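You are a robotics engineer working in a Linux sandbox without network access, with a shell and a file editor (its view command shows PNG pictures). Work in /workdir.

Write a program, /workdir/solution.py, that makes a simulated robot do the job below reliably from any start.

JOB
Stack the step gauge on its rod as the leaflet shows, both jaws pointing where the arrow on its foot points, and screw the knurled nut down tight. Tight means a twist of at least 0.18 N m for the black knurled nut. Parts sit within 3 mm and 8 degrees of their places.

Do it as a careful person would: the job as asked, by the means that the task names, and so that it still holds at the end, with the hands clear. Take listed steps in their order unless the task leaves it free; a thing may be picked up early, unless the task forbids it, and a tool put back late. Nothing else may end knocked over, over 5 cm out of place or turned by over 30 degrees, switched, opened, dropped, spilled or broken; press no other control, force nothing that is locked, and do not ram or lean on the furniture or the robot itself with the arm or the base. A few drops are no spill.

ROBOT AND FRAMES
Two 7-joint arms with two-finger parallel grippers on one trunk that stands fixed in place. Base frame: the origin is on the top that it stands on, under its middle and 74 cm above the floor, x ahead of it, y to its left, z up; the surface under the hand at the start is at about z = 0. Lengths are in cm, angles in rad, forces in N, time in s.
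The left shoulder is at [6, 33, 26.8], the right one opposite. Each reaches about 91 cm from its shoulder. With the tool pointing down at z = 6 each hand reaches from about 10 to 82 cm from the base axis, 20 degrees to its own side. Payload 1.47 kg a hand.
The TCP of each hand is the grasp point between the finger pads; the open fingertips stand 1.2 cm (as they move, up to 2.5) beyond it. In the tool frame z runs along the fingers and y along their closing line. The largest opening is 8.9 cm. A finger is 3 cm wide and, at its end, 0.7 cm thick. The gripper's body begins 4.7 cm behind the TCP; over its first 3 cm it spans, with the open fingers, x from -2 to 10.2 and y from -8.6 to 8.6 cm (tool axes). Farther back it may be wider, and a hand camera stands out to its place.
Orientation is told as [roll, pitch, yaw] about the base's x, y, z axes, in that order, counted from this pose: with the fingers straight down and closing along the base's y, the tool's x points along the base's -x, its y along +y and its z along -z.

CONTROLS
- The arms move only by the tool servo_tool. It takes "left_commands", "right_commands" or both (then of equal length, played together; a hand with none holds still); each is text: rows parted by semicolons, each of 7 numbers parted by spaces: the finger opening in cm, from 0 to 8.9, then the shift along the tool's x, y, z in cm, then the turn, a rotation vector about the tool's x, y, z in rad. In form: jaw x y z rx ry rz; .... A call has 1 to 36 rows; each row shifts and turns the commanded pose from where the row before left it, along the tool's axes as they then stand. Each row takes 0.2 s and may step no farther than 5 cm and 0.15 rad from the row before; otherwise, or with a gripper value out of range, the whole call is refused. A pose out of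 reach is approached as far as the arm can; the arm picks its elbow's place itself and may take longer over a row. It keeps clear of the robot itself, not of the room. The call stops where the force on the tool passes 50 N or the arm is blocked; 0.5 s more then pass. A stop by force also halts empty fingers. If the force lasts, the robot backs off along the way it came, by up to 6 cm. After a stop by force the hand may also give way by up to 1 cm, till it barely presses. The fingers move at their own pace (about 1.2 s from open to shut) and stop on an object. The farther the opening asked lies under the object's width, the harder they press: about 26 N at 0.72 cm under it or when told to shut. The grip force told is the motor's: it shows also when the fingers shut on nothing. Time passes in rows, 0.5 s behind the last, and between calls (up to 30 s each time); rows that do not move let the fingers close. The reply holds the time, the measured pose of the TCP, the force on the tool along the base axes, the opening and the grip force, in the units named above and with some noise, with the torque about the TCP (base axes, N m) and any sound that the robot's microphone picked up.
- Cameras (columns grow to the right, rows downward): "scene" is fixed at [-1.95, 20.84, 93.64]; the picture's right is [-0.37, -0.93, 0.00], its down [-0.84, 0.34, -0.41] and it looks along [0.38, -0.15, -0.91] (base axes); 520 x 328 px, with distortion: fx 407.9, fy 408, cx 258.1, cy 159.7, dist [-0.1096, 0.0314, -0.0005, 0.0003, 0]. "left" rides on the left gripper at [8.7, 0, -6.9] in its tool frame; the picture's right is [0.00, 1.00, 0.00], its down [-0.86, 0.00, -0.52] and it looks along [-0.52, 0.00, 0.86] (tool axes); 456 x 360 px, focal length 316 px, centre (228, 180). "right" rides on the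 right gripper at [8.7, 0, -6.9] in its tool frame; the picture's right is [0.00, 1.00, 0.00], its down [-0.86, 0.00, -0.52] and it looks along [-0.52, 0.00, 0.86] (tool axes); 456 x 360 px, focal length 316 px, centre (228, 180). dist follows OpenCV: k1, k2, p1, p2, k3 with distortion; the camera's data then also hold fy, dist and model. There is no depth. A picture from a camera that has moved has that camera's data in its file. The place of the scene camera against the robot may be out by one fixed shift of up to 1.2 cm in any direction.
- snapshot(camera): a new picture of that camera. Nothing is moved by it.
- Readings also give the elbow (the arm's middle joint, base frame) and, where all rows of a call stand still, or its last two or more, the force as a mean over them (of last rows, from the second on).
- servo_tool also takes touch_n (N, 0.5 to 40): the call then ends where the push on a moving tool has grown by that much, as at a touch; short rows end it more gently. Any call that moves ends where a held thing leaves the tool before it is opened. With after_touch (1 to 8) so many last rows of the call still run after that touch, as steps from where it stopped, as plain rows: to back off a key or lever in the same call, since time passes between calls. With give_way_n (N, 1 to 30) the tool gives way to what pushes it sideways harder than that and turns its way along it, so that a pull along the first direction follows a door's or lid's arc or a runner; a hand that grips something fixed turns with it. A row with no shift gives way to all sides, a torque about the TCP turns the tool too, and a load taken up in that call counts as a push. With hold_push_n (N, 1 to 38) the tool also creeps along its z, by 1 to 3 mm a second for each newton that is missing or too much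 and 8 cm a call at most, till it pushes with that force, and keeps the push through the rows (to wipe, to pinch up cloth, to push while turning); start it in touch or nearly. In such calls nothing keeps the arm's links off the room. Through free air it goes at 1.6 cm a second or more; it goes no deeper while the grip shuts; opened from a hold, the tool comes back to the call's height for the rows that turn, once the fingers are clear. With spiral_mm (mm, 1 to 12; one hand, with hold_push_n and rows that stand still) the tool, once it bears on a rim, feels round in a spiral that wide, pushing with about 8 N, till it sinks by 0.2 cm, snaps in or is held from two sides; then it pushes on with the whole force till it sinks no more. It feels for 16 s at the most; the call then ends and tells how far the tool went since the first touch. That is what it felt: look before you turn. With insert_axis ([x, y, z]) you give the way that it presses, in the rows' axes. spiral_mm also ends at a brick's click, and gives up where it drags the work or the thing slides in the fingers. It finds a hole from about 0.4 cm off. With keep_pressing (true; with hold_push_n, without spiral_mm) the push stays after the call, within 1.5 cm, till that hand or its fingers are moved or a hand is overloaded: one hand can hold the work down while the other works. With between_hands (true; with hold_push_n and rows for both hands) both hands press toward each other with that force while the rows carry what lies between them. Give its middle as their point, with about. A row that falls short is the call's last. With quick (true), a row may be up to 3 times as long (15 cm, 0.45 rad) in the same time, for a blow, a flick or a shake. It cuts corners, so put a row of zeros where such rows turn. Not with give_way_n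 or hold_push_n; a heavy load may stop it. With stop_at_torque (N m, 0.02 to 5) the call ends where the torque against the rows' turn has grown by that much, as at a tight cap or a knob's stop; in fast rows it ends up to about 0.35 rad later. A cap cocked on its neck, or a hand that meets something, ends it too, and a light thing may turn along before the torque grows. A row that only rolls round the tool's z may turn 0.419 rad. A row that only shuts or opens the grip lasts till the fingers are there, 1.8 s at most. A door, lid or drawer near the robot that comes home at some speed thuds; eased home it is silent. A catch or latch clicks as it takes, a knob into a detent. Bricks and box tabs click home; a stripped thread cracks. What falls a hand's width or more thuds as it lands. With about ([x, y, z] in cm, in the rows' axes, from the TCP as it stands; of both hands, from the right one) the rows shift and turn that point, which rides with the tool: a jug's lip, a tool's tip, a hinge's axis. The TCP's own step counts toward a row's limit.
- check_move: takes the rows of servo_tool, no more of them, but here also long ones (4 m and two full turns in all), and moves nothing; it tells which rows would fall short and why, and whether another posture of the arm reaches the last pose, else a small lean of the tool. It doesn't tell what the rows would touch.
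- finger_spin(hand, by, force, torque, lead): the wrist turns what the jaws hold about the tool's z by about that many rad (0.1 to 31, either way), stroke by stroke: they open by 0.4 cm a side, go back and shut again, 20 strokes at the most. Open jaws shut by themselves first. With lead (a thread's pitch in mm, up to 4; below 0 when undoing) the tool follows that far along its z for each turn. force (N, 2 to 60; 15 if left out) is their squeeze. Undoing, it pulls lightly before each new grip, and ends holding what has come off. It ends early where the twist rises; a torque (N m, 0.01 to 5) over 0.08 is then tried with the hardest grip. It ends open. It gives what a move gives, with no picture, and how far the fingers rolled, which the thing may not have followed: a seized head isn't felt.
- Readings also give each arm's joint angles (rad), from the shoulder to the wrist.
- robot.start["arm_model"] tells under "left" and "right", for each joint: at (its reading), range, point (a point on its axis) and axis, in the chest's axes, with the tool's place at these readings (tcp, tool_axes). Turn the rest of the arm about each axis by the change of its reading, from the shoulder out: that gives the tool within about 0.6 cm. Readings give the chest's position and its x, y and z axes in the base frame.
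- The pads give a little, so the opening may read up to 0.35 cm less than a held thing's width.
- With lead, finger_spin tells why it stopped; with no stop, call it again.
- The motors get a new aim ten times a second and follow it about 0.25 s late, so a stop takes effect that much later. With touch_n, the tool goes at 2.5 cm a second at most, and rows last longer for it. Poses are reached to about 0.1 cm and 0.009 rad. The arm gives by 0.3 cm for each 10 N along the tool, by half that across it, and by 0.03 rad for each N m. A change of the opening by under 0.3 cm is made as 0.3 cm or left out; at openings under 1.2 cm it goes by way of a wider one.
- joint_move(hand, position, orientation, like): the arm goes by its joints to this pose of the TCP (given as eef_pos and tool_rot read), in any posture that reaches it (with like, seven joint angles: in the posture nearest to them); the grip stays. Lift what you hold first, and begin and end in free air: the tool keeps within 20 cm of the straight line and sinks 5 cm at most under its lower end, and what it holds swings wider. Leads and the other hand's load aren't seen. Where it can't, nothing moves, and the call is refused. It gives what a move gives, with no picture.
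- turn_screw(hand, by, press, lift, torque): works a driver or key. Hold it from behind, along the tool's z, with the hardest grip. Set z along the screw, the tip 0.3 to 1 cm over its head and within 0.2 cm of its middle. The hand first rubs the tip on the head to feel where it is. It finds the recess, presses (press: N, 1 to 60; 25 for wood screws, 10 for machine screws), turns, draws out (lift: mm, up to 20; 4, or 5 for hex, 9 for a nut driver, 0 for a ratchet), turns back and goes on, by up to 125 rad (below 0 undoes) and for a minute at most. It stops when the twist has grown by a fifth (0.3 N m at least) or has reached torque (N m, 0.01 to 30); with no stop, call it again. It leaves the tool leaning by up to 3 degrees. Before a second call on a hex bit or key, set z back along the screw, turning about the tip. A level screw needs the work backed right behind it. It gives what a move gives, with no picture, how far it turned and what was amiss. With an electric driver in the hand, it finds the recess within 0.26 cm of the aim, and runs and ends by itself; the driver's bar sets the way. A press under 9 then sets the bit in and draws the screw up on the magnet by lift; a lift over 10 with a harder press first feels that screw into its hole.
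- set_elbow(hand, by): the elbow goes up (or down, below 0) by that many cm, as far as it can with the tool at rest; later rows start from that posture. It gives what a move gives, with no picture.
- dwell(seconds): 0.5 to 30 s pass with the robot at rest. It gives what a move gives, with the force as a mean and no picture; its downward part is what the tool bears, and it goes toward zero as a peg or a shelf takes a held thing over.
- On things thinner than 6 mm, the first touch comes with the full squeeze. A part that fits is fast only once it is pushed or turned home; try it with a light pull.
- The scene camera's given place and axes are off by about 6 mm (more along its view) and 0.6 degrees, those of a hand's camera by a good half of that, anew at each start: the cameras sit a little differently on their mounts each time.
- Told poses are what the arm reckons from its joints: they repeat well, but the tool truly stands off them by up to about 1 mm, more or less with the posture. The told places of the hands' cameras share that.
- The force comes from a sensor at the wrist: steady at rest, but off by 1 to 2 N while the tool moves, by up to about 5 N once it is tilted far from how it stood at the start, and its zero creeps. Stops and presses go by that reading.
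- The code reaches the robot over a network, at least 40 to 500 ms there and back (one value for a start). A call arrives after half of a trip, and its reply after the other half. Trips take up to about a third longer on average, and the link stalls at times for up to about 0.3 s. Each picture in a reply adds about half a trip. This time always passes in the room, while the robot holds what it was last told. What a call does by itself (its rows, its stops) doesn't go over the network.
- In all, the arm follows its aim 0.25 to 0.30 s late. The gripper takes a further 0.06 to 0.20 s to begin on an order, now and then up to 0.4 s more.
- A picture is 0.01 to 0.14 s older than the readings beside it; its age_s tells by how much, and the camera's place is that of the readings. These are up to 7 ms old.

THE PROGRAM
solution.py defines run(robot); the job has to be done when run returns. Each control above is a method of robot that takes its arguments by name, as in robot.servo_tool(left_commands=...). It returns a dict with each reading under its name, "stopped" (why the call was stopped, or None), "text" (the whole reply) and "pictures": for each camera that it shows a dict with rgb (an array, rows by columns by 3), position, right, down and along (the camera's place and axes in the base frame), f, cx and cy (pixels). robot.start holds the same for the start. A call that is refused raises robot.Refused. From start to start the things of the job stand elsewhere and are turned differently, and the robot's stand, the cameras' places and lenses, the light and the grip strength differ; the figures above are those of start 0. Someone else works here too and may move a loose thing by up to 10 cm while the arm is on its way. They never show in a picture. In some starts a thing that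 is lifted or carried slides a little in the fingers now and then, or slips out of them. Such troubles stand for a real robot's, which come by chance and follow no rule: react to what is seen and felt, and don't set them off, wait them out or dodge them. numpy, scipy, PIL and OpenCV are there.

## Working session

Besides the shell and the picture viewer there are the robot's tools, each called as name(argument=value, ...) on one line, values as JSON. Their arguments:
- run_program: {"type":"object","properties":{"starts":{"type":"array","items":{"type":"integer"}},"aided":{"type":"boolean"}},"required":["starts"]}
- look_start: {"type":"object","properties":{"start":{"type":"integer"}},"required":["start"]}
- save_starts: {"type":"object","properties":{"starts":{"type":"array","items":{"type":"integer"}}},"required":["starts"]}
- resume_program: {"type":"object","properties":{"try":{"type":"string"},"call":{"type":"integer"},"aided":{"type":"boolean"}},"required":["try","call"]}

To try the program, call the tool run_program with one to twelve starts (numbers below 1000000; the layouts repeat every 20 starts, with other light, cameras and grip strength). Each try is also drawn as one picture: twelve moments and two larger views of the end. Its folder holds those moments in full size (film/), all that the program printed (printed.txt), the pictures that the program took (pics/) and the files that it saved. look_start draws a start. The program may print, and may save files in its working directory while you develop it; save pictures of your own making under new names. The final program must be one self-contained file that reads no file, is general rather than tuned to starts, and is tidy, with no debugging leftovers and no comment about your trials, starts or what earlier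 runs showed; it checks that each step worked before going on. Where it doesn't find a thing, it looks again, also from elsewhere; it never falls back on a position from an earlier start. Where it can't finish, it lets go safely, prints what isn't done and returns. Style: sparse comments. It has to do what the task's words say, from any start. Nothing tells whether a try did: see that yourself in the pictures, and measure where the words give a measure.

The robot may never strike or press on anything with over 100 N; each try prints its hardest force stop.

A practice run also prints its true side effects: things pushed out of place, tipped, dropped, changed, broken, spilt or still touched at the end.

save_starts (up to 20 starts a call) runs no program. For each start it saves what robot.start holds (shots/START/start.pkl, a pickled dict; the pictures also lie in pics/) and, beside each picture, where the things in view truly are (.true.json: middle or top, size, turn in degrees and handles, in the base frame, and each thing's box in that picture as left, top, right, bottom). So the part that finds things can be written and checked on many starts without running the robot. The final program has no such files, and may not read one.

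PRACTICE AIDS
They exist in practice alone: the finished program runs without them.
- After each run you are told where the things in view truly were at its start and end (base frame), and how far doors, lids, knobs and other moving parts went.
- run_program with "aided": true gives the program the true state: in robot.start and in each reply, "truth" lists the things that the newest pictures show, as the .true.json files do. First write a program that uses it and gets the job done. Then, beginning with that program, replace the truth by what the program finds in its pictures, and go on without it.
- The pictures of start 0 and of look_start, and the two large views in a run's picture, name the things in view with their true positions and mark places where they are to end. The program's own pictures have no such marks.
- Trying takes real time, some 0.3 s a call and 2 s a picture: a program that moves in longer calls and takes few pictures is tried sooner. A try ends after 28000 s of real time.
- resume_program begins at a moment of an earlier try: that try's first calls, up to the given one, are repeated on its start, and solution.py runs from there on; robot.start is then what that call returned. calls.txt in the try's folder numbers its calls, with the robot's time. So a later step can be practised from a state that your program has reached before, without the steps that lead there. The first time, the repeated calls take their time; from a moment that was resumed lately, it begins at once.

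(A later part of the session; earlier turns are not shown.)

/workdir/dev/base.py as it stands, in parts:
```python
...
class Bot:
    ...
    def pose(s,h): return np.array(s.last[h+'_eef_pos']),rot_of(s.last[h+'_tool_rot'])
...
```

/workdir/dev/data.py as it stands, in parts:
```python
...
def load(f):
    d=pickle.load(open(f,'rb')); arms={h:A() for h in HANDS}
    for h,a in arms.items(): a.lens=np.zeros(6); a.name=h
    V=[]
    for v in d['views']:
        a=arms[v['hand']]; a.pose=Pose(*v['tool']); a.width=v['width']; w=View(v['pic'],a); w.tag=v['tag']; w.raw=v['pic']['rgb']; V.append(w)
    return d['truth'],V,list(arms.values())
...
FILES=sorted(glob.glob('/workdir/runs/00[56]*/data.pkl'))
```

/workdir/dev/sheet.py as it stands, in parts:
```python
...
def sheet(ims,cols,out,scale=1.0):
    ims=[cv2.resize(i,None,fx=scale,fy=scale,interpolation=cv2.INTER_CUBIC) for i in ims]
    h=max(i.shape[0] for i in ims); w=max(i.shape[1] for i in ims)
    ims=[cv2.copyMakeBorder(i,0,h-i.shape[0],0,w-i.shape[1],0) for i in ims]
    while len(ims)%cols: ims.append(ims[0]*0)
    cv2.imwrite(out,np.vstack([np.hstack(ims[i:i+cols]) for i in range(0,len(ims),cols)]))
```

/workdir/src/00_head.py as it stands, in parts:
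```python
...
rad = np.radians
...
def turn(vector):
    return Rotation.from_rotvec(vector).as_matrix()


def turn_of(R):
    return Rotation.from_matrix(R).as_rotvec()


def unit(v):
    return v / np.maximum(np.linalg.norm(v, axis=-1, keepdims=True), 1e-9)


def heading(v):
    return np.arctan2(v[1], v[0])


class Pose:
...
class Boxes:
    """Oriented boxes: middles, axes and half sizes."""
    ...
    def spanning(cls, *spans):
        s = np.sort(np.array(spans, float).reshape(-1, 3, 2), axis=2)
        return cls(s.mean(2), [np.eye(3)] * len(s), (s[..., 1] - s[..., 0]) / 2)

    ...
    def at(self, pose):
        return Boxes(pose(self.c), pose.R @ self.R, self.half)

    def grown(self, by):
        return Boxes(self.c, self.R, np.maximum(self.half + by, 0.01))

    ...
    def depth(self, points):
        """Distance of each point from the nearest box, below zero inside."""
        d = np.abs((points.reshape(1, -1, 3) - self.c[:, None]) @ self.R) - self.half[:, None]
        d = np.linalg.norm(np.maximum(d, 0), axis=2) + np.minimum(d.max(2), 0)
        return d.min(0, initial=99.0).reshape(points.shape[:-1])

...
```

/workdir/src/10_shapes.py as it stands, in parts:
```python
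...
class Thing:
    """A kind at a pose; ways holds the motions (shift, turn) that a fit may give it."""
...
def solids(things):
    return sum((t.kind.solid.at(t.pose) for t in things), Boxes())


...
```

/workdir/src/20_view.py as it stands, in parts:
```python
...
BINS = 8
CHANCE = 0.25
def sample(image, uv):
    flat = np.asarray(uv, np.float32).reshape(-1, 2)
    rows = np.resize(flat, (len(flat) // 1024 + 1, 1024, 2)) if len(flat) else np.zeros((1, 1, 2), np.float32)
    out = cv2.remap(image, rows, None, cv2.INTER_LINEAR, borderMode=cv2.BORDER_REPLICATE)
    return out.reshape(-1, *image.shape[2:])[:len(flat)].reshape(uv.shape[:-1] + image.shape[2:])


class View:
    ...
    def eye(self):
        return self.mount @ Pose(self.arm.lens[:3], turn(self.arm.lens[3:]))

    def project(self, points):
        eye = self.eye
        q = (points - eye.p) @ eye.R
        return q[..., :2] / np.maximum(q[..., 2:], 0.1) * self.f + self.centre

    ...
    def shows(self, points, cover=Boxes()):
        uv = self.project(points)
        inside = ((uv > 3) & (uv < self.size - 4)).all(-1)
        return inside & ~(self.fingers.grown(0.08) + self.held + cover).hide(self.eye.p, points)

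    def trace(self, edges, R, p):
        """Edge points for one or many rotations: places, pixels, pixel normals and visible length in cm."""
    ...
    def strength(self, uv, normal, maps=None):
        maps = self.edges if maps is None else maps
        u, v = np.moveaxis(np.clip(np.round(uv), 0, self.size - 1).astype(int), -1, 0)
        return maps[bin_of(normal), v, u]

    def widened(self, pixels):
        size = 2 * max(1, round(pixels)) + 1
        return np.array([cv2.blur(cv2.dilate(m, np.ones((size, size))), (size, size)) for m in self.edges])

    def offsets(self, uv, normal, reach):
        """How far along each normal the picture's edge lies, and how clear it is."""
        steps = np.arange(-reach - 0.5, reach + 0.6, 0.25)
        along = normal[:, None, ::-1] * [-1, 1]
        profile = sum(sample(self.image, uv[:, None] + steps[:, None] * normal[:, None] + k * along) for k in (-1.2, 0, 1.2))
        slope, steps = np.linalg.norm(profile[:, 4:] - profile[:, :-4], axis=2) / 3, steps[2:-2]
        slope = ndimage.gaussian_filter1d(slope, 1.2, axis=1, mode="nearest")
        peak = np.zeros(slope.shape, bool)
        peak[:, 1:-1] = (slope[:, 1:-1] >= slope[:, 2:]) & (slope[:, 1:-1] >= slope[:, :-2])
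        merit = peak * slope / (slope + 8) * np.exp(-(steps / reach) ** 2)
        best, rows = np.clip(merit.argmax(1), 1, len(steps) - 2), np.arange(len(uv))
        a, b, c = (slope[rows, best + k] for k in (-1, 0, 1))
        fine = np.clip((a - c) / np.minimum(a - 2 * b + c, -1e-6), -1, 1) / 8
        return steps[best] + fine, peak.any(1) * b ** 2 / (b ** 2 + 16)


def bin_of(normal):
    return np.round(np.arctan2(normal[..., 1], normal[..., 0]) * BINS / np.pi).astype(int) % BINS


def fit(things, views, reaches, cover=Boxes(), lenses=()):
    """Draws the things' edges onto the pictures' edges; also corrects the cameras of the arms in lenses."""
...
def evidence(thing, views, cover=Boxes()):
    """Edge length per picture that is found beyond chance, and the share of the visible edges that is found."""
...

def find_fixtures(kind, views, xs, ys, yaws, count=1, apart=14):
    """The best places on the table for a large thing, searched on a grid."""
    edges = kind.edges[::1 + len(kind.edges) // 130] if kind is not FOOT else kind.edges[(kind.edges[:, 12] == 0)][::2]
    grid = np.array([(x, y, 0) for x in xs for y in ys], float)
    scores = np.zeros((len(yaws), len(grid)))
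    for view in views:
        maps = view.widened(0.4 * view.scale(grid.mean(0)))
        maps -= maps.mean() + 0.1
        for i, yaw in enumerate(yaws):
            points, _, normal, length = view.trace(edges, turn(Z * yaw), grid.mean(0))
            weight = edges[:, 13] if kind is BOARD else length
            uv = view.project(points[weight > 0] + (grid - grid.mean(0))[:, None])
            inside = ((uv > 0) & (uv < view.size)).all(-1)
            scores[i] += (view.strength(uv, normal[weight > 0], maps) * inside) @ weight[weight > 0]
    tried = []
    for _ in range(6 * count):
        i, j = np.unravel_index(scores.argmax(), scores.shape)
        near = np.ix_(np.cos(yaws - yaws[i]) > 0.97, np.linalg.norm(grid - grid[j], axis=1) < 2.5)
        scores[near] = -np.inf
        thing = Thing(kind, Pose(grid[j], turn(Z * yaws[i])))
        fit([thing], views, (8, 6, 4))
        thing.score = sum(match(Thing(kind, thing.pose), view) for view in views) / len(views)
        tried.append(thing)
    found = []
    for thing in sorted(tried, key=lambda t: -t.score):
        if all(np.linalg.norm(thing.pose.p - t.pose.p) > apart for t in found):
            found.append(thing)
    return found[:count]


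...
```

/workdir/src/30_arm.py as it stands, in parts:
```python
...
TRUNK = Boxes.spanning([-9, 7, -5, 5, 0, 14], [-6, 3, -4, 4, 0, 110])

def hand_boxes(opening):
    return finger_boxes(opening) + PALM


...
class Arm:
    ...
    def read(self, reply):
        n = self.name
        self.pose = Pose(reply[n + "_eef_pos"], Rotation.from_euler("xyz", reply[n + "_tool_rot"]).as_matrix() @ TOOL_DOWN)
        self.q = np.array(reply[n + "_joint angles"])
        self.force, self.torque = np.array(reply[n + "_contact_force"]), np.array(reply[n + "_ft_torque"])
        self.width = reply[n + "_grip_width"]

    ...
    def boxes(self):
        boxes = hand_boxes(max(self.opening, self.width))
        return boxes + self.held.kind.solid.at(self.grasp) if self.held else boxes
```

```bash
cd /workdir && for f in dev/*.py /tmp/t.py; do echo "#### $f"; cat $f; done
```

```text
#### dev/base.py
import numpy as np, cv2, pickle
from scipy.spatial.transform import Rotation as Rot
R0=np.diag([-1.,1,-1])
def rot_of(rpy): return Rot.from_euler('xyz',rpy).as_matrix()@R0
def rpy_of(R): return Rot.from_matrix(R@R0).as_euler('xyz')
class Bot:
    def __init__(s,robot):
        s.r=robot; s.last=robot.start; s.jaw={'left':8.9,'right':8.9}; s.n=0; s.log=[]
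    def pose(s,h): return np.array(s.last[h+'_eef_pos']),rot_of(s.last[h+'_tool_rot'])
    def move(s,h,p,R,jaw=None,**kw):
        if jaw is not None: s.jaw[h]=jaw
        p0,Ra=s.pose(h); p=np.array(p,float)
        rv=Rot.from_matrix(Ra.T@R).as_rotvec()
        n=int(max(1,np.ceil(np.linalg.norm(p-p0)/3),np.ceil(np.linalg.norm(rv)/0.13)))
        rows=[]
        for i in range(n):
            Ri=Ra@Rot.from_rotvec(rv*i/n).as_matrix()
            rows.append(' '.join('%.4f'%v for v in [s.jaw[h],*(Ri.T@(p-p0)/n),*(rv/n)]))
        for i in range(0,n,36):
            s.last=s.r.servo_tool(**{h+'_commands':';'.join(rows[i:i+36])},**kw)
        p1,R1=s.pose(h)
        print(h,'->',p1,np.round(p1-p,2),np.round(Rot.from_matrix(R1@R.T).as_rotvec(),3),s.last['stopped'],s.last[h+'_joint angles'],list(s.last.get('pictures',{})))
        return s.last
    def snap(s,c,name):
        r=s.r.snapshot(camera=c); p=r['pictures'][c]
        s.log.append(dict(name=name,cam=c,pic=p,read={k:v for k,v in r.items() if k!='pictures'}))
        pickle.dump(s.log,open('log.pkl','wb'))
        return p
def cam_pose(target,az,el,dist):
    """tool pose whose camera looks at target, heading az, looking down by el"""
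    pitch=-(np.pi/2-el-np.arctan2(.517,.856))
    R=rot_of([0,pitch,az])
    along=R@np.array([-.517,0,.856])
    return np.array(target)-dist*along-R@np.array([8.7,0,-6.9]),R
#### dev/collect.py
import pickle,time
class View:
    def __init__(s,pic,arm): s.d=dict(pic=pic,hand=arm.name,tool=(arm.pose.p,arm.pose.R),width=arm.width)
def run(robot):
    robot=Spy(robot); print=_log
    T=robot.start['truth']; get=lambda n:[t for t in T if n in t['name']][0]
    P=lambda t:Pose(t['centre'],turn(Z*rad(t['yaw'])))
    room=Boxes.spanning([-6,6,-4.25,4.25,-7.3,-5.3],[-1.5,1.5,-.3,2.4,-7,7.3]).at(P(get('foot')))
    room+=Boxes.spanning(*[[-22,22,-9.7+z*.6-1,10,z-13.3,z-13.3+3] for z in range(0,27,3)]).at(P(get('leaflet')))
    for n in('grey step','beige'): room+=Boxes.spanning([-8,8,-8,8,-1,4]).at(P(get(n)))
    rig=Rig(robot,lambda:room); log=[]
    def look(tag,*a):
        t=time.process_time(); v=rig.look(*a)
        print(tag,v and v.d['hand'],'%.1f'%(time.process_time()-t))
        if v: log.append(dict(tag=tag,**v.d))
    for arm in rig.arms: rig.slide(arm,Pose([*arm.pose.p[:2],38],arm.pose.R),3)
    for arm in rig.arms[::-1]: look('over',[arm],np.array([34,arm.side*16,0]),0,rad(78),52)
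    foot=get('foot')
    for arm,n in zip(rig.arms,('grey step','beige')):
        c=np.array(get(n)['centre']); az=heading(c-arm.points[0])
        for k in (-.8,.8,2.35,-2.35): look('side',[arm],c,az+arm.side*k,rad(66),34)
        for k in (-.8,.8): look('foot',[arm],np.array(foot['centre'])+Z,rad(foot['yaw']+90)+k,rad(52),24)
        for i,t in enumerate(T):
            if any(w in t['name'] for w in (('block',) if arm.side>0 else ('jaw','collar','nut'))):
                c=np.array(t['centre']); az=heading(c-arm.points[0])+arm.side*1.57
                for k in ((-.8,.8) if t['tilt'] not in(0,180) else (np.random.uniform(-2,2),)): look('part%d'%i,[arm,rig.other(arm)],c,az+k,rad(60),17)
    pickle.dump(dict(truth=T,views=log,start={k:v for k,v in robot.start.items() if k!='pictures'}),open('data.pkl','wb'))
#### dev/data.py
exec(open('/workdir/dev/load.py').read())
class A: pass
def load(f):
    d=pickle.load(open(f,'rb')); arms={h:A() for h in HANDS}
    for h,a in arms.items(): a.lens=np.zeros(6); a.name=h
    V=[]
    for v in d['views']:
        a=arms[v['hand']]; a.pose=Pose(*v['tool']); a.width=v['width']; w=View(v['pic'],a); w.tag=v['tag']; w.raw=v['pic']['rgb']; V.append(w)
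    return d['truth'],V,list(arms.values())
def draw(view,things,cover=Boxes(),sc=2,crop=None,r=30):
    im=cv2.resize(view.raw[:,:,::-1],None,fx=sc,fy=sc,interpolation=cv2.INTER_CUBIC)
    for t in things:
        for u in view.visible(t,cover)[1]: cv2.circle(im,tuple(np.round((u+.5)*sc-.5).astype(int)),1,(0,0,255),-1)
    if crop is not None:
        u=(view.project(crop)+.5)*sc; im=cv2.getRectSubPix(im,(2*r*sc,2*r*sc),(float(u[0]),float(u[1])))
    return im[::-1,::-1].copy()
FILES=sorted(glob.glob('/workdir/runs/00[56]*/data.pkl'))
#### dev/kin0.py
class Chain:
    def __init__(s, model, chest):
        s.at=np.array(model['at']); s.lo,s.hi=np.array(model['range']).T
        s.pt=np.array(model['point'])+chest; s.ax=np.array(model['axis']); s.ax/=np.linalg.norm(s.ax,axis=1)[:,None]
        s.tcp=np.array(model['tcp'])+chest; s.R=np.array(model['tool_axes']).T
    def fk(s,q):
        R=np.eye(3); t=np.zeros(3); P=[];A=[]
        for p,a,Ri in zip(s.pt,s.ax,Rot.from_rotvec(s.ax*(q-s.at)[:,None]).as_matrix()):
            P.append(R@p+t);A.append(R@a); t=t+R@(p-Ri@p); R=R@Ri
        return R@s.tcp+t,R@s.R,np.array(P),np.array(A)
    def ik(s,p,R,q):
        q=np.array(q,float)
        for i in range(80):
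            p0,Ra,P,A=s.fk(q)
            e=np.r_[(p-p0)/30,Rot.from_matrix(R@Ra.T).as_rotvec()]
            J=np.vstack([np.cross(A,p0-P).T/30,A.T])
            Ji=J.T@np.linalg.inv(J@J.T+1e-4*np.eye(6))
            g=-np.array([0,0,.3,0,.1,0,0])*q+2*(np.maximum(s.lo+.4-q,0)-np.maximum(q-s.hi+.4,0))
            d=Ji@e+(np.eye(7)-Ji@J)@g*(i<70)
            q=np.clip(q+d/max(1,abs(d).max()/.4),s.lo,s.hi)
        return q,np.abs(e).max()
#### dev/load.py
import glob,pickle,time,sys,re
sys.path.insert(0,'/workdir/dev')
for f in sorted(glob.glob('/workdir/src/*.py')): exec(compile(open(f).read(),f,'exec'))
np.set_printoptions(precision=2,suppress=True,linewidth=200)
from sheet import sheet
#### dev/meas.py
exec(open('/workdir/src/00_head.py').read())
import pickle
from scipy import optimize
np.set_printoptions(precision=3,suppress=True,linewidth=200)
def prism(poly,z0,z1,step,smooth=False,bottom=True):
    poly=np.array(poly,float); nxt=np.roll(poly,-1,0); d=unit(nxt-poly); n=np.c_[d[:,1],-d[:,0],0*d[:,0]]
    rows=[]
    for i,(a,b) in enumerate(zip(poly,nxt)):
        k=1 if smooth else step
        for s in (np.arange(k)+.5)/k:
            xy=a+(b-a)*s
            rows.append([*xy,z1,*d[i],0,*Z,*n[i],0])
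            if bottom: rows.append([*xy,z0,*d[i],0,*-Z,*n[i],0])
        for s in (np.arange(step)+.5)/step: rows.append([*a,z0+(z1-z0)*s,*Z,*n[i-1],*n[i],smooth])
    return np.array(rows)
rect=lambda x0,x1,y0,y1:[(x0,y0),(x1,y0),(x1,y1),(x0,y1)]
circ=lambda r,n=32,c=(0,0):[(c[0]+r*np.cos(a),c[1]+r*np.sin(a)) for a in np.arange(n)*2*np.pi/n]
def cam(pic,cal):
    P=Pose(pic['position'],np.array([pic['right'],pic['down'],pic['along']]).T)
    return P@Pose(cal[:3],turn(cal[3:]))
def proj(C,P): 
    q=(P-C.p)@C.R; return q[:,:2]/q[:,2:]*316+[227.5,179.5]
def search(pic,C,E,pose,occ,reach):
    P=pose(E[:,:3]);T=E[:,3:6]@pose.R.T; v=C.p-P
    fa=(v*(E[:,6:9]@pose.R.T)).sum(1)>0; fb=(v*(E[:,9:12]@pose.R.T)).sum(1)>0
    vis=np.where(E[:,12]>0,fa^fb,fa|fb)&~occ.at(pose).grown(-.03).hide(C.p,P)
    uv=proj(C,P); t=unit(proj(C,P+.01*T)-uv); n=np.c_[-t[:,1],t[:,0]]
    vis&=(uv[:,0]>5)&(uv[:,0]<450)&(uv[:,1]>5)&(uv[:,1]<354)&~((uv[:,1]>220)&(abs(uv[:,0]-228)>105))
    im=cv2.GaussianBlur(pic['rgb'].astype(np.float32),(0,0),.7)
    s=np.arange(-reach-.5,reach+.6,.25); m=(uv[:,None]+s[:,None]*n[:,None]).astype(np.float32)
    pr=cv2.remap(im,m[...,0],m[...,1],cv2.INTER_CUBIC); g=np.linalg.norm(pr[:,4:]-pr[:,:-4],axis=2); s=s[2:-2]
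    k=(g*np.exp(-(s/reach)**2)).argmax(1); w=np.minimum(g[np.arange(len(k)),k]/25,1)*vis
    return uv+s[k][:,None]*n,n,w
def foot(d):
    h,fw,f0,f1,ft,r,rx,ry,L,W=d
    E=np.r_[prism(rect(-L/2,L/2,-W/2,W/2),0,h,16,bottom=False),prism(rect(rx-fw/2,rx+fw/2,ry+f0,ry+f1),h,ft,12,bottom=False),prism(circ(r,32,(rx,ry)),h,14.55,24,True,False)]
    return E,Boxes.spanning([-L/2,L/2,-W/2,W/2,0,h],[rx-fw/2,rx+fw/2,ry+f0,ry+f1,h,ft],[rx-.22,rx+.22,ry-.22,ry+.22,h,14.6])
if __name__=='__main__':
    sets=[[l['pic'] for l in pickle.load(open(f,'rb')) if l['name'] in('foot','rod')] for f in ('runs/002_start0/log.pkl','runs/003_start20/log.pkl')]
    x=np.r_[1.6,3,1.3,2.3,11.8,.3,0,0,12,8.5, 34.2,10.4,rad(-112),np.zeros(12)]; x0=x.copy()
    sig=np.r_[[1]*8,.02,.02,.1,.1,.02,[.4]*3,[.007]*3,[.4]*3,[.007]*3]
    ps=lambda x:Pose([x[10],x[11],0],turn(Z*x[12]))
    for reach in (12,10,8,6,4,3,2,2,2):
        E,B=foot(x[:10]); M=[(k,p,*search(p,cam(p,x[13+6*k:19+6*k]),E,ps(x),B,reach)) for k in (0,1) for p in sets[k]]
        def res(x):
            E,_=foot(x[:10]); return np.concatenate([((proj(cam(p,x[13+6*k:19+6*k]),ps(x)(E[:,:3]))-uv)*n).sum(1)[w>0]*w[w>0] for k,p,uv,n,w in M]+[(x-x0)/sig])
        r=optimize.least_squares(res,x,loss='cauchy',f_scale=reach/4); x=r.x
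        print(reach,x,np.median(abs(r.fun)))
    ims=[]
    for k,p,uv,n,w in M:
        im=cv2.resize(p['rgb'][:,:,::-1],None,fx=3,fy=3,interpolation=cv2.INTER_CUBIC)
        for u in proj(cam(p,x[13+6*k:19+6*k]),ps(x)(foot(x[:10])[0][:,:3]))[w>0]: cv2.circle(im,tuple(np.round(u*3+1).astype(int)),1,(0,0,255),-1)
        ims.append(im[::-1,::-1][150:1000,400:1000])
    from sheet import sheet; sheet([ims[i] for i in (2,4,5,6)],4,'v/a.png',.8)
#### dev/sheet.py
import sys,pickle,cv2,numpy as np
def sheet(ims,cols,out,scale=1.0):
    ims=[cv2.resize(i,None,fx=scale,fy=scale,interpolation=cv2.INTER_CUBIC) for i in ims]
    h=max(i.shape[0] for i in ims); w=max(i.shape[1] for i in ims)
    ims=[cv2.copyMakeBorder(i,0,h-i.shape[0],0,w-i.shape[1],0) for i in ims]
    while len(ims)%cols: ims.append(ims[0]*0)
    cv2.imwrite(out,np.vstack([np.hstack(ims[i:i+cols]) for i in range(0,len(ims),cols)]))
#### dev/spy.py
import pickle as _pk, time as _tm, builtins as _bi, traceback as _tb
_logf=open('log.txt','w',buffering=1)
def _log(*a): _bi.print(*a,file=_logf)
np.set_printoptions(precision=3,suppress=True,linewidth=220)
class Spy:
    def __init__(s,r): s.r=r; s.n=0; s.Refused=r.Refused; s.start=r.start; s.last=r.start
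    def __getattr__(s,name):
        f=getattr(s.r,name)
        def g(**k):
            h=k.get('hand') or k.get('camera') or ('left' if 'left_commands' in k else 'right')
            try: r=f(**k)
            except s.r.Refused as e:
                _log('  REFUSED',name,h,e,{a:np.round(b,3).tolist() for a,b in k.items() if a in('position','like')},'from',s.last[h+'_joint angles']); raise
            s.n+=1
            if name=='snapshot': _log('  #%d snapshot %s'%(s.n,h))
            elif 'time_s' in r:
                s.last=r
                _log('  #%d %.0fs %s %s'%(s.n,r['time_s'],name[:5],h[0]),r[h+'_eef_pos'],r[h+'_tool_rot'],'F',r[h+'_contact_force'],'T',r[h+'_ft_torque'],'w',r[h+'_grip_width'],r[h+'_grasp_force'],r['stopped'] or '',
                     {a:b for a,b in r.items() if not a.startswith(('left_','right_','chest','left joints','right joints')) and a not in('time_s','stopped','text','pictures','truth')} or '',
                     ('dq %.2f'%np.abs(np.array(k['like'])-r[h+'_joint angles']).max()) if 'like' in k else '')
            s.truth=r.get('truth')
            return r
        return g
#### /tmp/t.py
exec(open('/workdir/dev/data.py').read())
for f in FILES:
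    t0=time.time(); T,V,arms=load(f); t1=time.time(); over=[v for v in V if v.tag=='over']
    foot=find_fixtures(FOOT,over,np.arange(14,46),np.arange(-24,25),rad(np.arange(0,360,6)),2,3)
    boards=find_fixtures(BOARD,over,np.arange(16,46),np.arange(-42,43),rad(np.arange(0,90,4)),3)
    leaf=find_fixtures(LEAFLET,over,np.arange(32,58),np.arange(-28,29),rad(np.arange(-110,-69,2)),2,3)
    t2=time.time()
    th=[foot[0]]+boards[:2]
    s='%s %.1f %.1f'%(f[-12:-9],t1-t0,t2-t1)+' scores '+str([round(float(t.score)) for t in foot+boards+leaf])
    fit(th,[v for v in V if v.tag in('over','side','foot')],(10,8,6,4,3,2,2),lenses=arms)
    for t in th+leaf[:1]:
        p=t.pose([0,9.65,0]) if t.kind is LEAFLET else t.pose.p
        g=min([g for g in T if t.kind.name in g['name']],key=lambda g:np.linalg.norm(p[:2]-g['centre'][:2])); m=90 if t.kind is BOARD else 360
        s+=' | %s %.1f'%(p[:2]-g['centre'][:2],(np.degrees(heading(t.pose.R[:,0]))-g['yaw']+m/2)%m-m/2)
    print(s,'%.1f'%(time.time()-t2),' ev %.2f'%evidence(foot[0],[v for v in V if v.tag=='foot'])[1])
```

View /workdir/start0/pics/000_scene.png

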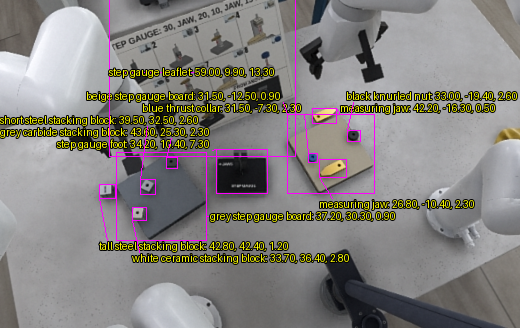

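```bash
cd /workdir && cat > /tmp/a.py <<'E'
exec(open('/workdir/dev/data.py').read())
ims=[]
for f in FILES[:6]:
    d=pickle.load(open(f,'rb'))
    for v in d['views']:
        if v['tag']=='over': ims.append(v['pic']['rgb'][::-1,::-1,::-1].copy())
sheet(ims,4,'v/a.png',1.0)
print(d['truth'])
print([(v['tag'],v['hand']) for v in d['views']])
E
python3 /tmp/a.py; ls runs/006_start103 runs/006_start103/pics | head -30
```

```text
[{'name': 'step gauge foot', 'centre': [31.6, 7.2, 7.3], 'size': [12.0, 8.5, 14.6], 'yaw': 25.0, 'tilt': 0, 'foot_top_z': [0.0, 14.6]}, {'name': 'tall steel stacking block', 'centre': [30.9, 23.0, 3.3], 'size': [2.4, 2.4, 3.0], 'yaw': -165.0, 'tilt': 0, 'foot_top_z': [1.8, 4.8]}, {'name': 'measuring jaw', 'centre': [38.1, -8.1, 2.3], 'size': [6.4, 2.4, 1.0], 'yaw': 148.0, 'tilt': 0, 'foot_top_z': [1.8, 2.8]}, {'name': 'white ceramic stacking block', 'centre': [18.7, 36.2, 1.2], 'size': [2.4, 2.4, 2.0], 'yaw': 99.0, 'tilt': 90, 'foot_top_z': [0.0, 2.4]}, {'name': 'grey carbide stacking block', 'centre': [29.5, 28.8, 2.3], 'size': [2.4, 2.4, 1.0], 'yaw': -23.0, 'tilt': 0, 'foot_top_z': [1.8, 2.8]}, {'name': 'measuring jaw', 'centre': [47.0, -7.8, 0.5], 'size': [6.4, 2.4, 1.0], 'yaw': -94.0, 'tilt': 180, 'foot_top_z': [0.0, 1.0]}, {'name': 'short steel stacking block', 'centre': [36.6, 28.9, 2.6], 'size': [2.4, 2.4, 1.5], 'yaw': 72.0, 'tilt': 0, 'foot_top_z': [1.8, 3.3]}, {'name': 'blue thrust collar', 'centre': [43.9, -17.8, 2.3], 'size': [2.2, 2.2, 1.0], 'yaw': -83.0, 'tilt': 0, 'foot_top_z': [1.8, 2.8]}, {'name': 'black knurled nut', 'centre': [28.4, -20.0, 2.6], 'size': [2.8, 2.8, 1.6], 'yaw': 75.0, 'tilt': 10, 'foot_top_z': [1.5, 3.6]}, {'name': 'step gauge leaflet', 'centre': [51.7, 19.3, 13.3], 'size': [42.0, 19.3, 26.5], 'yaw': -93.0, 'tilt':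 0, 'foot_top_z': [0.0, 26.5]}, {'name': 'beige step gauge board', 'centre': [36.0, -11.9, 0.9], 'size': [16.0, 16.0, 1.8], 'yaw': -90.0, 'tilt': 0, 'foot_top_z': [0.0, 1.8]}, {'name': 'grey step gauge board', 'centre': [29.3, 30.3, 0.9], 'size': [16.0, 16.0, 1.8], 'yaw': -86.0, 'tilt': 0, 'foot_top_z': [0.0, 1.8]}]
[('over', 'right'), ('over', 'left'), ('side', 'left'), ('side', 'left'), ('side', 'left'), ('side', 'left'), ('foot', 'left'), ('foot', 'left'), ('part1', 'left'), ('part3', 'left'), ('part3', 'left'), ('part4', 'left'), ('part6', 'left'), ('side', 'right'), ('side', 'right'), ('side', 'right'), ('side', 'right'), ('foot', 'right'), ('foot', 'right'), ('part2', 'right'), ('part5', 'right'), ('part7', 'right'), ('part8', 'right'), ('part8', 'right')]
runs/006_start103:
calls.txt
data.pkl
film
film.png
log.txt
pics
printed.txt
solution.py

runs/006_start103/pics:
000_left.json
000_left.png
000_right.json
000_right.png
000_scene.json
000_scene.png
006_right.json
006_right.png
010_left.json
010_left.png
013_left.json
013_left.png
016_left.json
016_left.png
018_left.json
018_left.png
021_left.json
021_left.png
023_left.json
```

View /workdir/v/a.png

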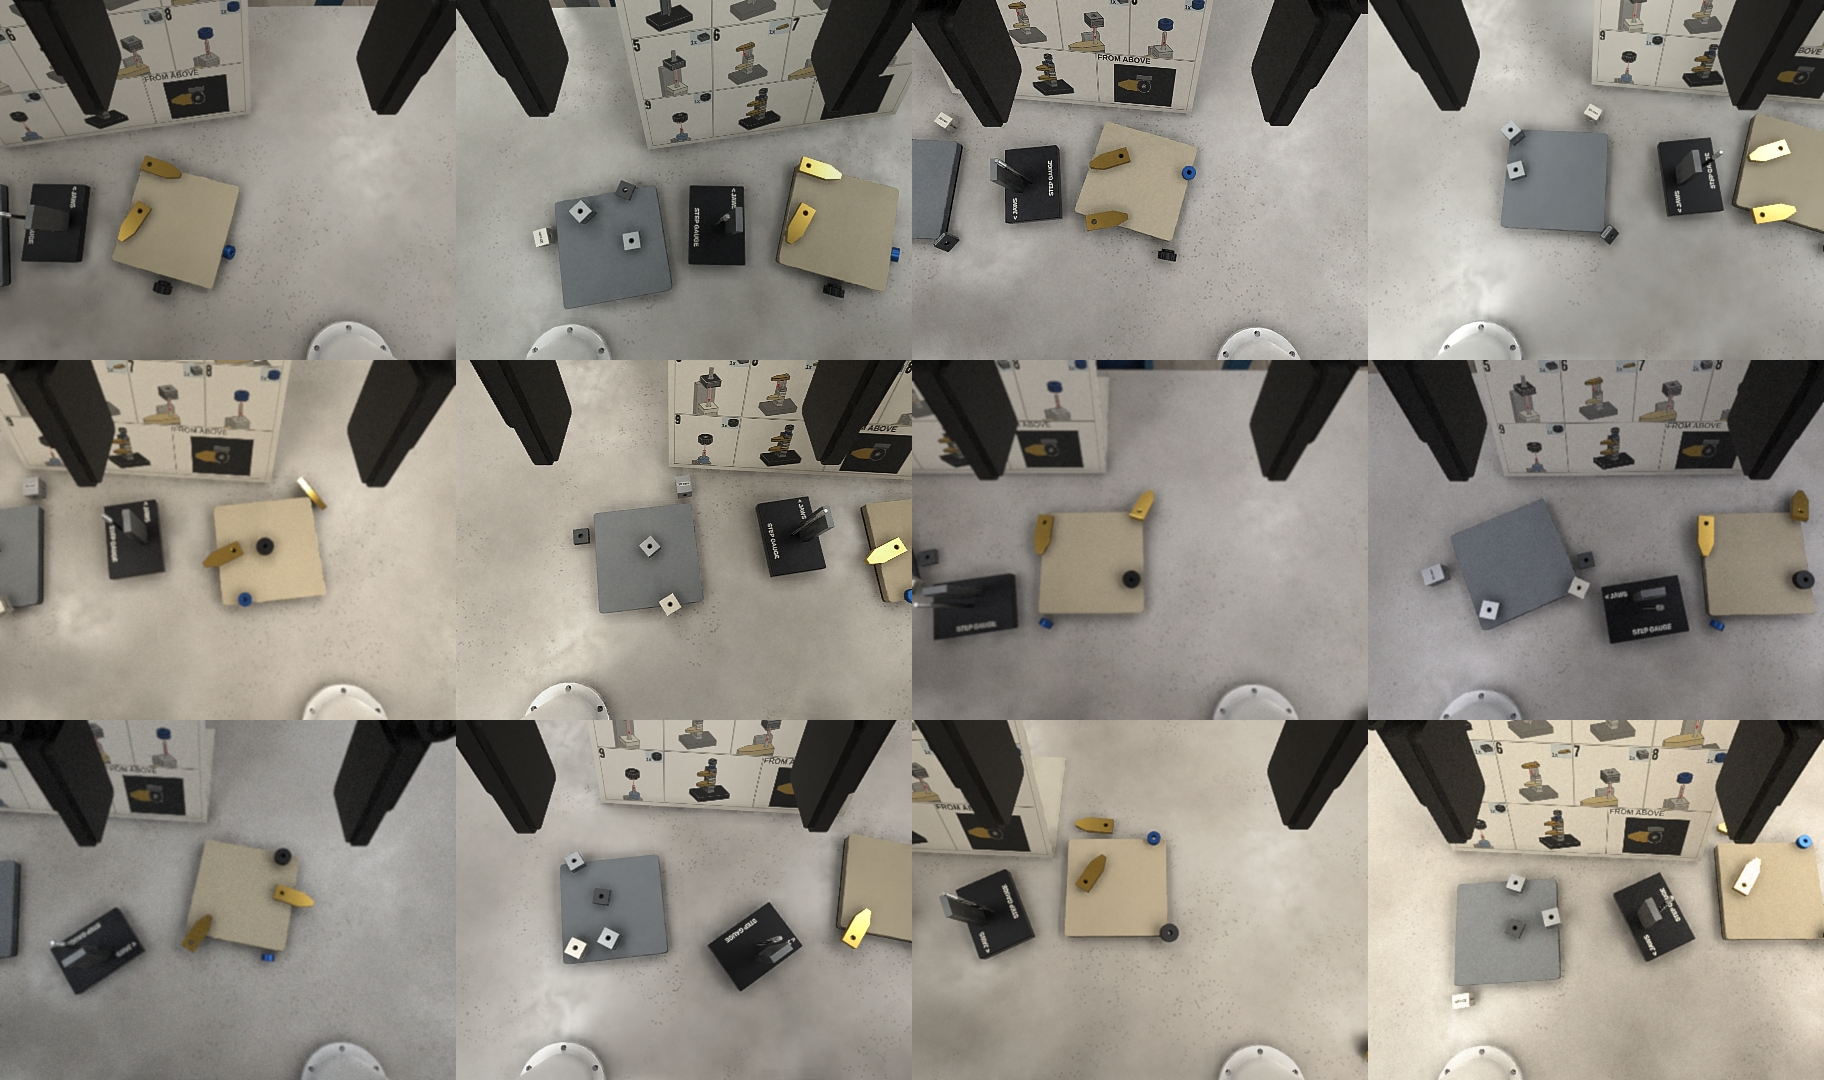

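```bash
cd /workdir && python3 - <<'E'
s=open('src/20_view.py').read()
i=s.index('def find_fixtures')
open('src/20_view.py','w').write(s[:i].rstrip()+'\n')
E
cat > src/22_find.py <<'E'


# Finding things

def find_fixture(kind, views, xs, ys, yaws, others=()):
    """The best place on the table for a large thing, searched on a grid."""
    edges = kind.edges[kind.edges[:, 12] == 0][::2] if kind is FOOT else kind.edges[::1 + len(kind.edges) // 130]
    grid = np.array([(x, y, 0) for x in xs for y in ys], float)
    if kind is BOARD:
        grid = grid[solids(others).depth(grid + Z) > 6.5]
    scores = np.zeros((len(yaws), len(grid)))
    for view in views:
        maps = view.widened(0.4 * view.scale(grid.mean(0)))
        maps -= maps.mean() + 0.1
        for i, yaw in enumerate(yaws):
            points, _, normal, length = view.trace(edges, turn(Z * yaw), grid.mean(0))
            weight = edges[:, 13] if kind is BOARD else length
            uv = view.project(points[weight > 0] + (grid - grid.mean(0))[:, None])
            inside = ((uv > 0) & (uv < view.size)).all(-1)
            scores[i] += (view.strength(uv, normal[weight > 0], maps) * inside) @ weight[weight > 0]
    tried = []
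    for _ in range(8):
        i, j = np.unravel_index(scores.argmax(), scores.shape)
        scores[np.ix_(np.cos(yaws - yaws[i]) > 0.97, np.linalg.norm(grid - grid[j], axis=1) < 2.5)] = -np.inf
        thing = Thing(kind, Pose(grid[j], turn(Z * yaws[i])))
        fit([thing], views, (8, 6, 4))
        for view in views:
            copy = Thing(kind, thing.pose)
            fit([copy], [view], (5, 3))
            thing.score += (plainness(copy, view) if kind is BOARD else evidence(copy, [view])[0]) / len(views)
        tried.append(thing)
    return max(tried, key=lambda t: t.score)


def plainness(board, view):
    """How much of a board's rim has the colour of its middle inside, and another one outside."""
    rim = board.kind.edges[:, :3]
    rings = [board.pose(rim * [k, k, 1]) for k in (0.5, 0.88, 1.14)]
    seen = view.shows(rings[1]) & view.shows(rings[2])
    if seen.sum() < 20:
        return 0.0
    middle, inner, outer = (sample(view.image, view.project(ring[seen])) for ring in rings)
    inner, outer = (np.linalg.norm(ring - np.median(middle, 0), axis=1) for ring in (inner, outer))
    return np.sum(outer ** 2 / (outer ** 2 + 25) - inner ** 2 / (inner ** 2 + 25))


def unexplained(views, things, grid):
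    """For points over the table: how many edges the pictures show there that no known thing accounts for."""
    boards = [t for t in things if t.kind is BOARD]
    bulk = solids([t for t in things if t.kind is not BOARD]).grown(0.25) + BASES
    total, count = np.zeros(len(grid)), np.zeros(len(grid))
    for view in views:
        maps, blind = view.edges.copy(), view.silhouette(bulk + view.fingers.grown(0.2) + view.held.grown(0.3))
        for board, side in itertools.product(boards, range(4)):
            face = board.pose @ Pose(R=turn(Z * side * np.pi / 2))
            band = view.silhouette(Boxes.spanning([7.6, 8.4, -8.3, 8.3, 0, BOARD_TOP]).at(face))
            ends = view.project(face([[8, -8, 1], [8, 8, 1]]))
            k = bin_of((ends[1] - ends[0])[::-1] * [-1, 1])
            maps[(k + np.arange(-1, 2)) % BINS] *= ~band
        scale = view.scale(grid.mean(0))
        dense = np.array([cv2.GaussianBlur(m ** 2 * ~blind, (0, 0), 0.9 * scale) for m in maps])
        dense = np.sqrt(dense * np.roll(dense, BINS // 2, 0)).sum(0) * scale
        uv = view.project(grid)
        seen = view.shows(grid) & (sample(blind.astype(np.float32), uv) < 0.5)
        total, count = total + sample(dense, uv) * seen, count + seen
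    return total / (count + 0.5)


def attitudes(part):
    """Rotations that cover every way the part can lie, about 11 degrees apart."""
    step = 0.2 if part.form != "jaw" else 0.15
    if part.form == "jaw":
        ups = [(p, r) for p in np.arange(-5, 6) * step for r in np.linspace(0, np.pi, 10, endpoint=False)]
        leans = [turn(Y * p) @ turn(X * r) for p, r in ups]
    else:
        spins = {"block": np.pi / 2, "round": 0.01}[part.form]
        leans = [turn(X * tilt) @ turn(Z * spin) for tilt in np.linspace(0, np.pi / 2, 9)
                 for spin in np.linspace(0, spins, max(1, round(np.sin(tilt) * spins / step)), endpoint=False)]
    yaws = turn(np.linspace(0, 2 * np.pi, round(2 * np.pi / step / 4) * 4, endpoint=False)[:, None] * Z)
    return (yaws[:, None] @ np.array(leans)).reshape(-1, 3, 3).astype(np.float32)


ATTITUDES = {part: attitudes(part) for part in STACK}


def guesses(part, spot, views, count=3):
    """The poses near spot whose edges suit the pictures best."""
    cell, play = 0.25, 10
    rotations, edges = ATTITUDES[part], part.edges[::2].astype(np.float32)
    half = int(np.linalg.norm(part.corners - part.middle, axis=1).max() / cell) + 1
    steps = np.array(list(itertools.product(np.arange(-4, 5) * 0.4, np.arange(-4, 5) * 0.4, np.arange(-3, 5) * 0.4)))
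    scores = np.zeros((len(rotations), len(steps)), np.float32)
    for view in views:
        sight = unit(view.eye.p - spot)
        right = unit(np.cross(sight, view.eye.R[:, 1]))
        axes = np.array([right, np.cross(right, sight), sight], np.float32)
        local = axes @ rotations
        u, v = np.moveaxis(np.round(local[:, :2] @ (edges[:, :3] - part.middle).T / cell).astype(int) + half, 1, 0)
        du, dv = np.moveaxis(local[:, :2] @ edges[:, 3:6].T, 1, 0)
        first, second = (local[:, 2] @ edges[:, k:k + 3].T > 0.05 for k in (6, 9))
        length = 2 * edges[:, 13] * np.hypot(du, dv) * np.where(edges[:, 12] > 0, first != second, first | second)
        bins = np.round(np.arctan2(du, -dv) * BINS / np.pi).astype(int) % BINS
        side, seen = 2 * half + 1, length > 0
        template = sparse.csr_matrix((length[seen], ((bins * side + v) * side + u)[seen], np.r_[0, seen.sum(1).cumsum()]),
                                     (len(rotations), BINS * side * side))
        patch = view.patch(spot, axes, cell, half + play)
        windows = np.lib.stride_tricks.sliding_window_view(patch, (2 * play + 1,) * 2, (1, 2))
        shift = np.clip(np.round(steps @ axes[:2].T / cell).astype(int) + play, 0, 2 * play)
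        scores += (template @ windows.reshape(BINS * side * side, -1))[:, shift[:, 1] * (2 * play + 1) + shift[:, 0]]
    lowest = (rotations[:, 2] @ (part.corners - part.middle).T).min(1)[:, None] + spot[2] + steps[:, 2]
    scores[(lowest < -0.45) | (lowest > BOARD_TOP + 0.6)] = -np.inf
    for _ in range(count):
        i, j = np.unravel_index(scores.argmax(), scores.shape)
        R = turn(turn_of(rotations[i]))
        yield Thing(part, Pose(spot + steps[j] - R @ part.middle, R), FREE)
        alike = (rotations.reshape(-1, 9) @ (R @ part.symmetries).reshape(-1, 9).T).max(1) > 1 + 2 * np.cos(0.45)
        scores[alike] = -np.inf
E
python3 - <<'E'
s=open('/workdir/src/20_view.py').read()
s=s.replace('''    def offsets(self''','''    def patch(self, spot, axes, cell, half):
        """The edge maps beyond chance around spot, widened, on a grid across the line of sight."""
        steps = np.arange(-2 * half, 2 * half + 1) * cell / 2
        uv = self.project(spot + steps[:, None] * axes[0] + steps[:, None, None] * axes[1])
        fine = np.array([sample(m, uv) for m in self.edges])
        fine = np.maximum(fine, 0.8 * np.maximum(np.roll(fine, 1, 0), np.roll(fine, -1, 0)))
        wide = np.array([cv2.GaussianBlur(cv2.dilate(m, np.ones((3, 3))), (0, 0), 0.8) for m in fine])
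        return ((wide - 1.4 * CHANCE) * ((uv > 0) & (uv < self.size)).all(-1))[:, ::2, ::2].astype(np.float32)

    def silhouette(self, boxes):
        mask = np.zeros(self.size[::-1], np.uint8)
        signs = np.array(list(itertools.product((-1, 1), repeat=3)))
        for c, R, half in zip(boxes.c, boxes.R, boxes.half):
            corners = c + signs * half @ R.T
            ahead = (corners - self.eye.p) @ self.eye.R[:, 2] > 0.5
            if ahead.sum() > 2:
                cv2.fillConvexPoly(mask, cv2.convexHull(np.round(self.project(corners[ahead])).astype(np.int32)), 1)
        return mask > 0

    def offsets(self''')
open('/workdir/src/20_view.py','w').write(s)
s=open('/workdir/src/30_arm.py').read()
s=s.replace('''

def hand_boxes''','''BASES = TRUNK + Boxes.spanning([-2, 13.2, 26, 40, 0, 2], [-2, 13.2, -40, -26, 0, 2])


def hand_boxes''',1)
open('/workdir/src/30_arm.py','w').write(s)
E
cat > /tmp/t.py <<'E'
exec(open('/workdir/dev/data.py').read())
out={}
for f in FILES:
    t0=time.time(); T,V,arms=load(f); t1=time.time(); over=[v for v in V if v.tag=='over']
    foot=find_fixture(FOOT,over,np.arange(14,46),np.arange(-24,25),rad(np.arange(0,360,6)))
    leaf=find_fixture(LEAFLET,over,np.arange(32,58),np.arange(-28,29),rad(np.arange(-110,-69,2)))
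    boards=[]
    for i in range(3): boards.append(find_fixture(BOARD,over,np.arange(16,46),np.arange(-42,43),rad(np.arange(0,90,4)),[foot,leaf]+boards))
    t2=time.time()
    th=[foot]+boards[:2]
    s='%s %.1f %.1f'%(f[-12:-9],t1-t0,t2-t1)+' scores '+str([round(float(t.score)) for t in [foot,leaf]+boards])
    fit(th,[v for v in V if v.tag in('over','side','foot')],(10,8,6,4,3,2,2),lenses=arms)
    for t in th+[leaf]:
        p=t.pose([0,9.65,0]) if t.kind is LEAFLET else t.pose.p
        g=min([g for g in T if t.kind.name in g['name']],key=lambda g:np.linalg.norm(p[:2]-g['centre'][:2])); m=90 if t.kind is BOARD else 360
        s+=' | %s %.1f'%(p[:2]-g['centre'][:2],(np.degrees(heading(t.pose.R[:,0]))-g['yaw']+m/2)%m-m/2)
    print(s,'%.1f'%(time.time()-t2))
    out[f]=dict(things=[(t.kind.name,t.pose.p,t.pose.R) for t in th+[leaf]],lens=[a.lens for a in arms])
pickle.dump(out,open('/workdir/dev/fix.pkl','wb'))
E
python3 /tmp/t.py
```

```text
101 2.2 3.2 scores [34, 82, 24, 14, 6] | [0.01 0.  ] -0.1 | [0.07 0.13] -0.4 | [ 0.03 -0.03] 0.1 | [ 0.72 -0.29] 0.2 0.3
102 2.3 3.4 scores [35, 69, 26, 22, 4] | [-0.11 -0.06] 0.6 | [-0.14 -0.02] 0.1 | [-0.03 -0.06] -0.4 | [-0.21  0.11] -0.3 0.3
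103 2.0 3.3 scores [35, 80, 27, 22, 3] | [0.03 0.03] -0.3 | [0.06 0.05] -0.4 | [ 0.01 -0.08] -0.0 | [0.14 0.05] -1.0 0.3
104 2.2 3.3 scores [32, 82, 28, 19, 13] | [0.03 0.03] 0.1 | [-0.04 -0.1 ] 0.2 | [0.12 0.05] -0.2 | [-0.07 -0.  ] 1.3 0.3
105 1.9 3.4 scores [28, 70, 31, 21, 11] | [-0.03 -0.08] 0.3 | [-0.03  0.1 ] 0.6 | [ 0.02 -0.07] -0.1 | [0.28 0.26] -0.9 0.3
106 2.0 3.3 scores [31, 79, 32, 16, 7] | [0.02 0.02] 0.3 | [0.07 0.02] 0.4 | [-0.05 -0.05] -0.2 | [-0.03 -0.14] 0.4 0.3
107 1.9 3.2 scores [33, 87, 27, 18, 9] | [ 0.01 -0.01] 0.1 | [-0.05 -0.07] 0.1 | [4.47 0.23] 0.4 | [ 0.27 -0.17] -0.5 0.3
108 2.2 3.4 scores [35, 99, 35, 17, 6] | [-0.02 -0.06] -0.7 | [-0.03  0.07] -0.3 | [ 0.02 -0.15] -0.3 | [ 0.73 -0.34] 0.7 0.3
109 2.2 3.4 scores [29, 72, 19, 18, 8] | [-0.08  0.04] -0.1 | [-0.02  0.12] -0.1 | [-0.04  0.16] -0.1 | [0.34 0.36] -1.0 0.4
110 2.4 3.4 scores [31, 68, 28, 19, 6] | [0.07 0.13] 0.1 | [0.21 0.06] 0.3 | [-0.06  0.04] 0.6 | [0.36 0.18] 1.3 0.3
111 2.1 3.3 scores [26, 77, 19, 18, 7] | [-0.11 -0.01] -0.5 | [0.01 0.01] -0.2 | [-0.1   0.09] -0.3 | [ 0.53 -0.29] -2.1 0.3
112 2.1 3.4 scores [32, 70, 18, 11, 6] | [ 0.02 -0.08] 0.5 | [ 0.05 -0.05] 0.6 | [4.63 0.52] -2.8 | [0.32 0.03] 0.8 0.3
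114 1.9 3.2 scores [29, 82, 37, 20, 12] | [-0.03 -0.08] 0.2 | [-0.08 -0.12] -0.5 | [-0.05 -0.02] 0.4 | [0.49 0.23] 0.2 0.3
118 2.2 3.5 scores [34, 71, 26, 19, 12] | [ 0.   -0.05] -0.6 | [ 0.09 -0.02] 0.3 | [-0.07 -0.04] 0.3 | [-0.06  0.13] 0.3 0.3
```

```bash
cd /workdir && cat > /tmp/a.py <<'E'
exec(open('/workdir/dev/data.py').read())
ims=[]
for f in FILES[4:12]:
    d=pickle.load(open(f,'rb')); d['views']=d['views'][:2]; pickle.dump(d,open('/tmp/d.pkl','wb'))
    T,V,arms=load('/tmp/d.pkl')
    g=np.stack(np.meshgrid(np.arange(58,8,-.5),np.arange(55,-55,-.5),[1.8],indexing='ij'),-1)[:,:,0]
    tot=0;cnt=0
    for v in V:
        s=v.shows(g); im=sample(v.image,v.project(g)); im-=np.median(im[s],0); tot=tot+im*s[...,None]; cnt=cnt+s
    o=tot/np.maximum(cnt,1)[...,None]
    ims+= [np.clip(128+o[...,k]*s,0,255).astype(np.uint8) for k,s in enumerate((3,25,50))]
sheet(ims,6,'v/a.png',1.4)
E
python3 /tmp/a.py
```

```text
(no output)
```

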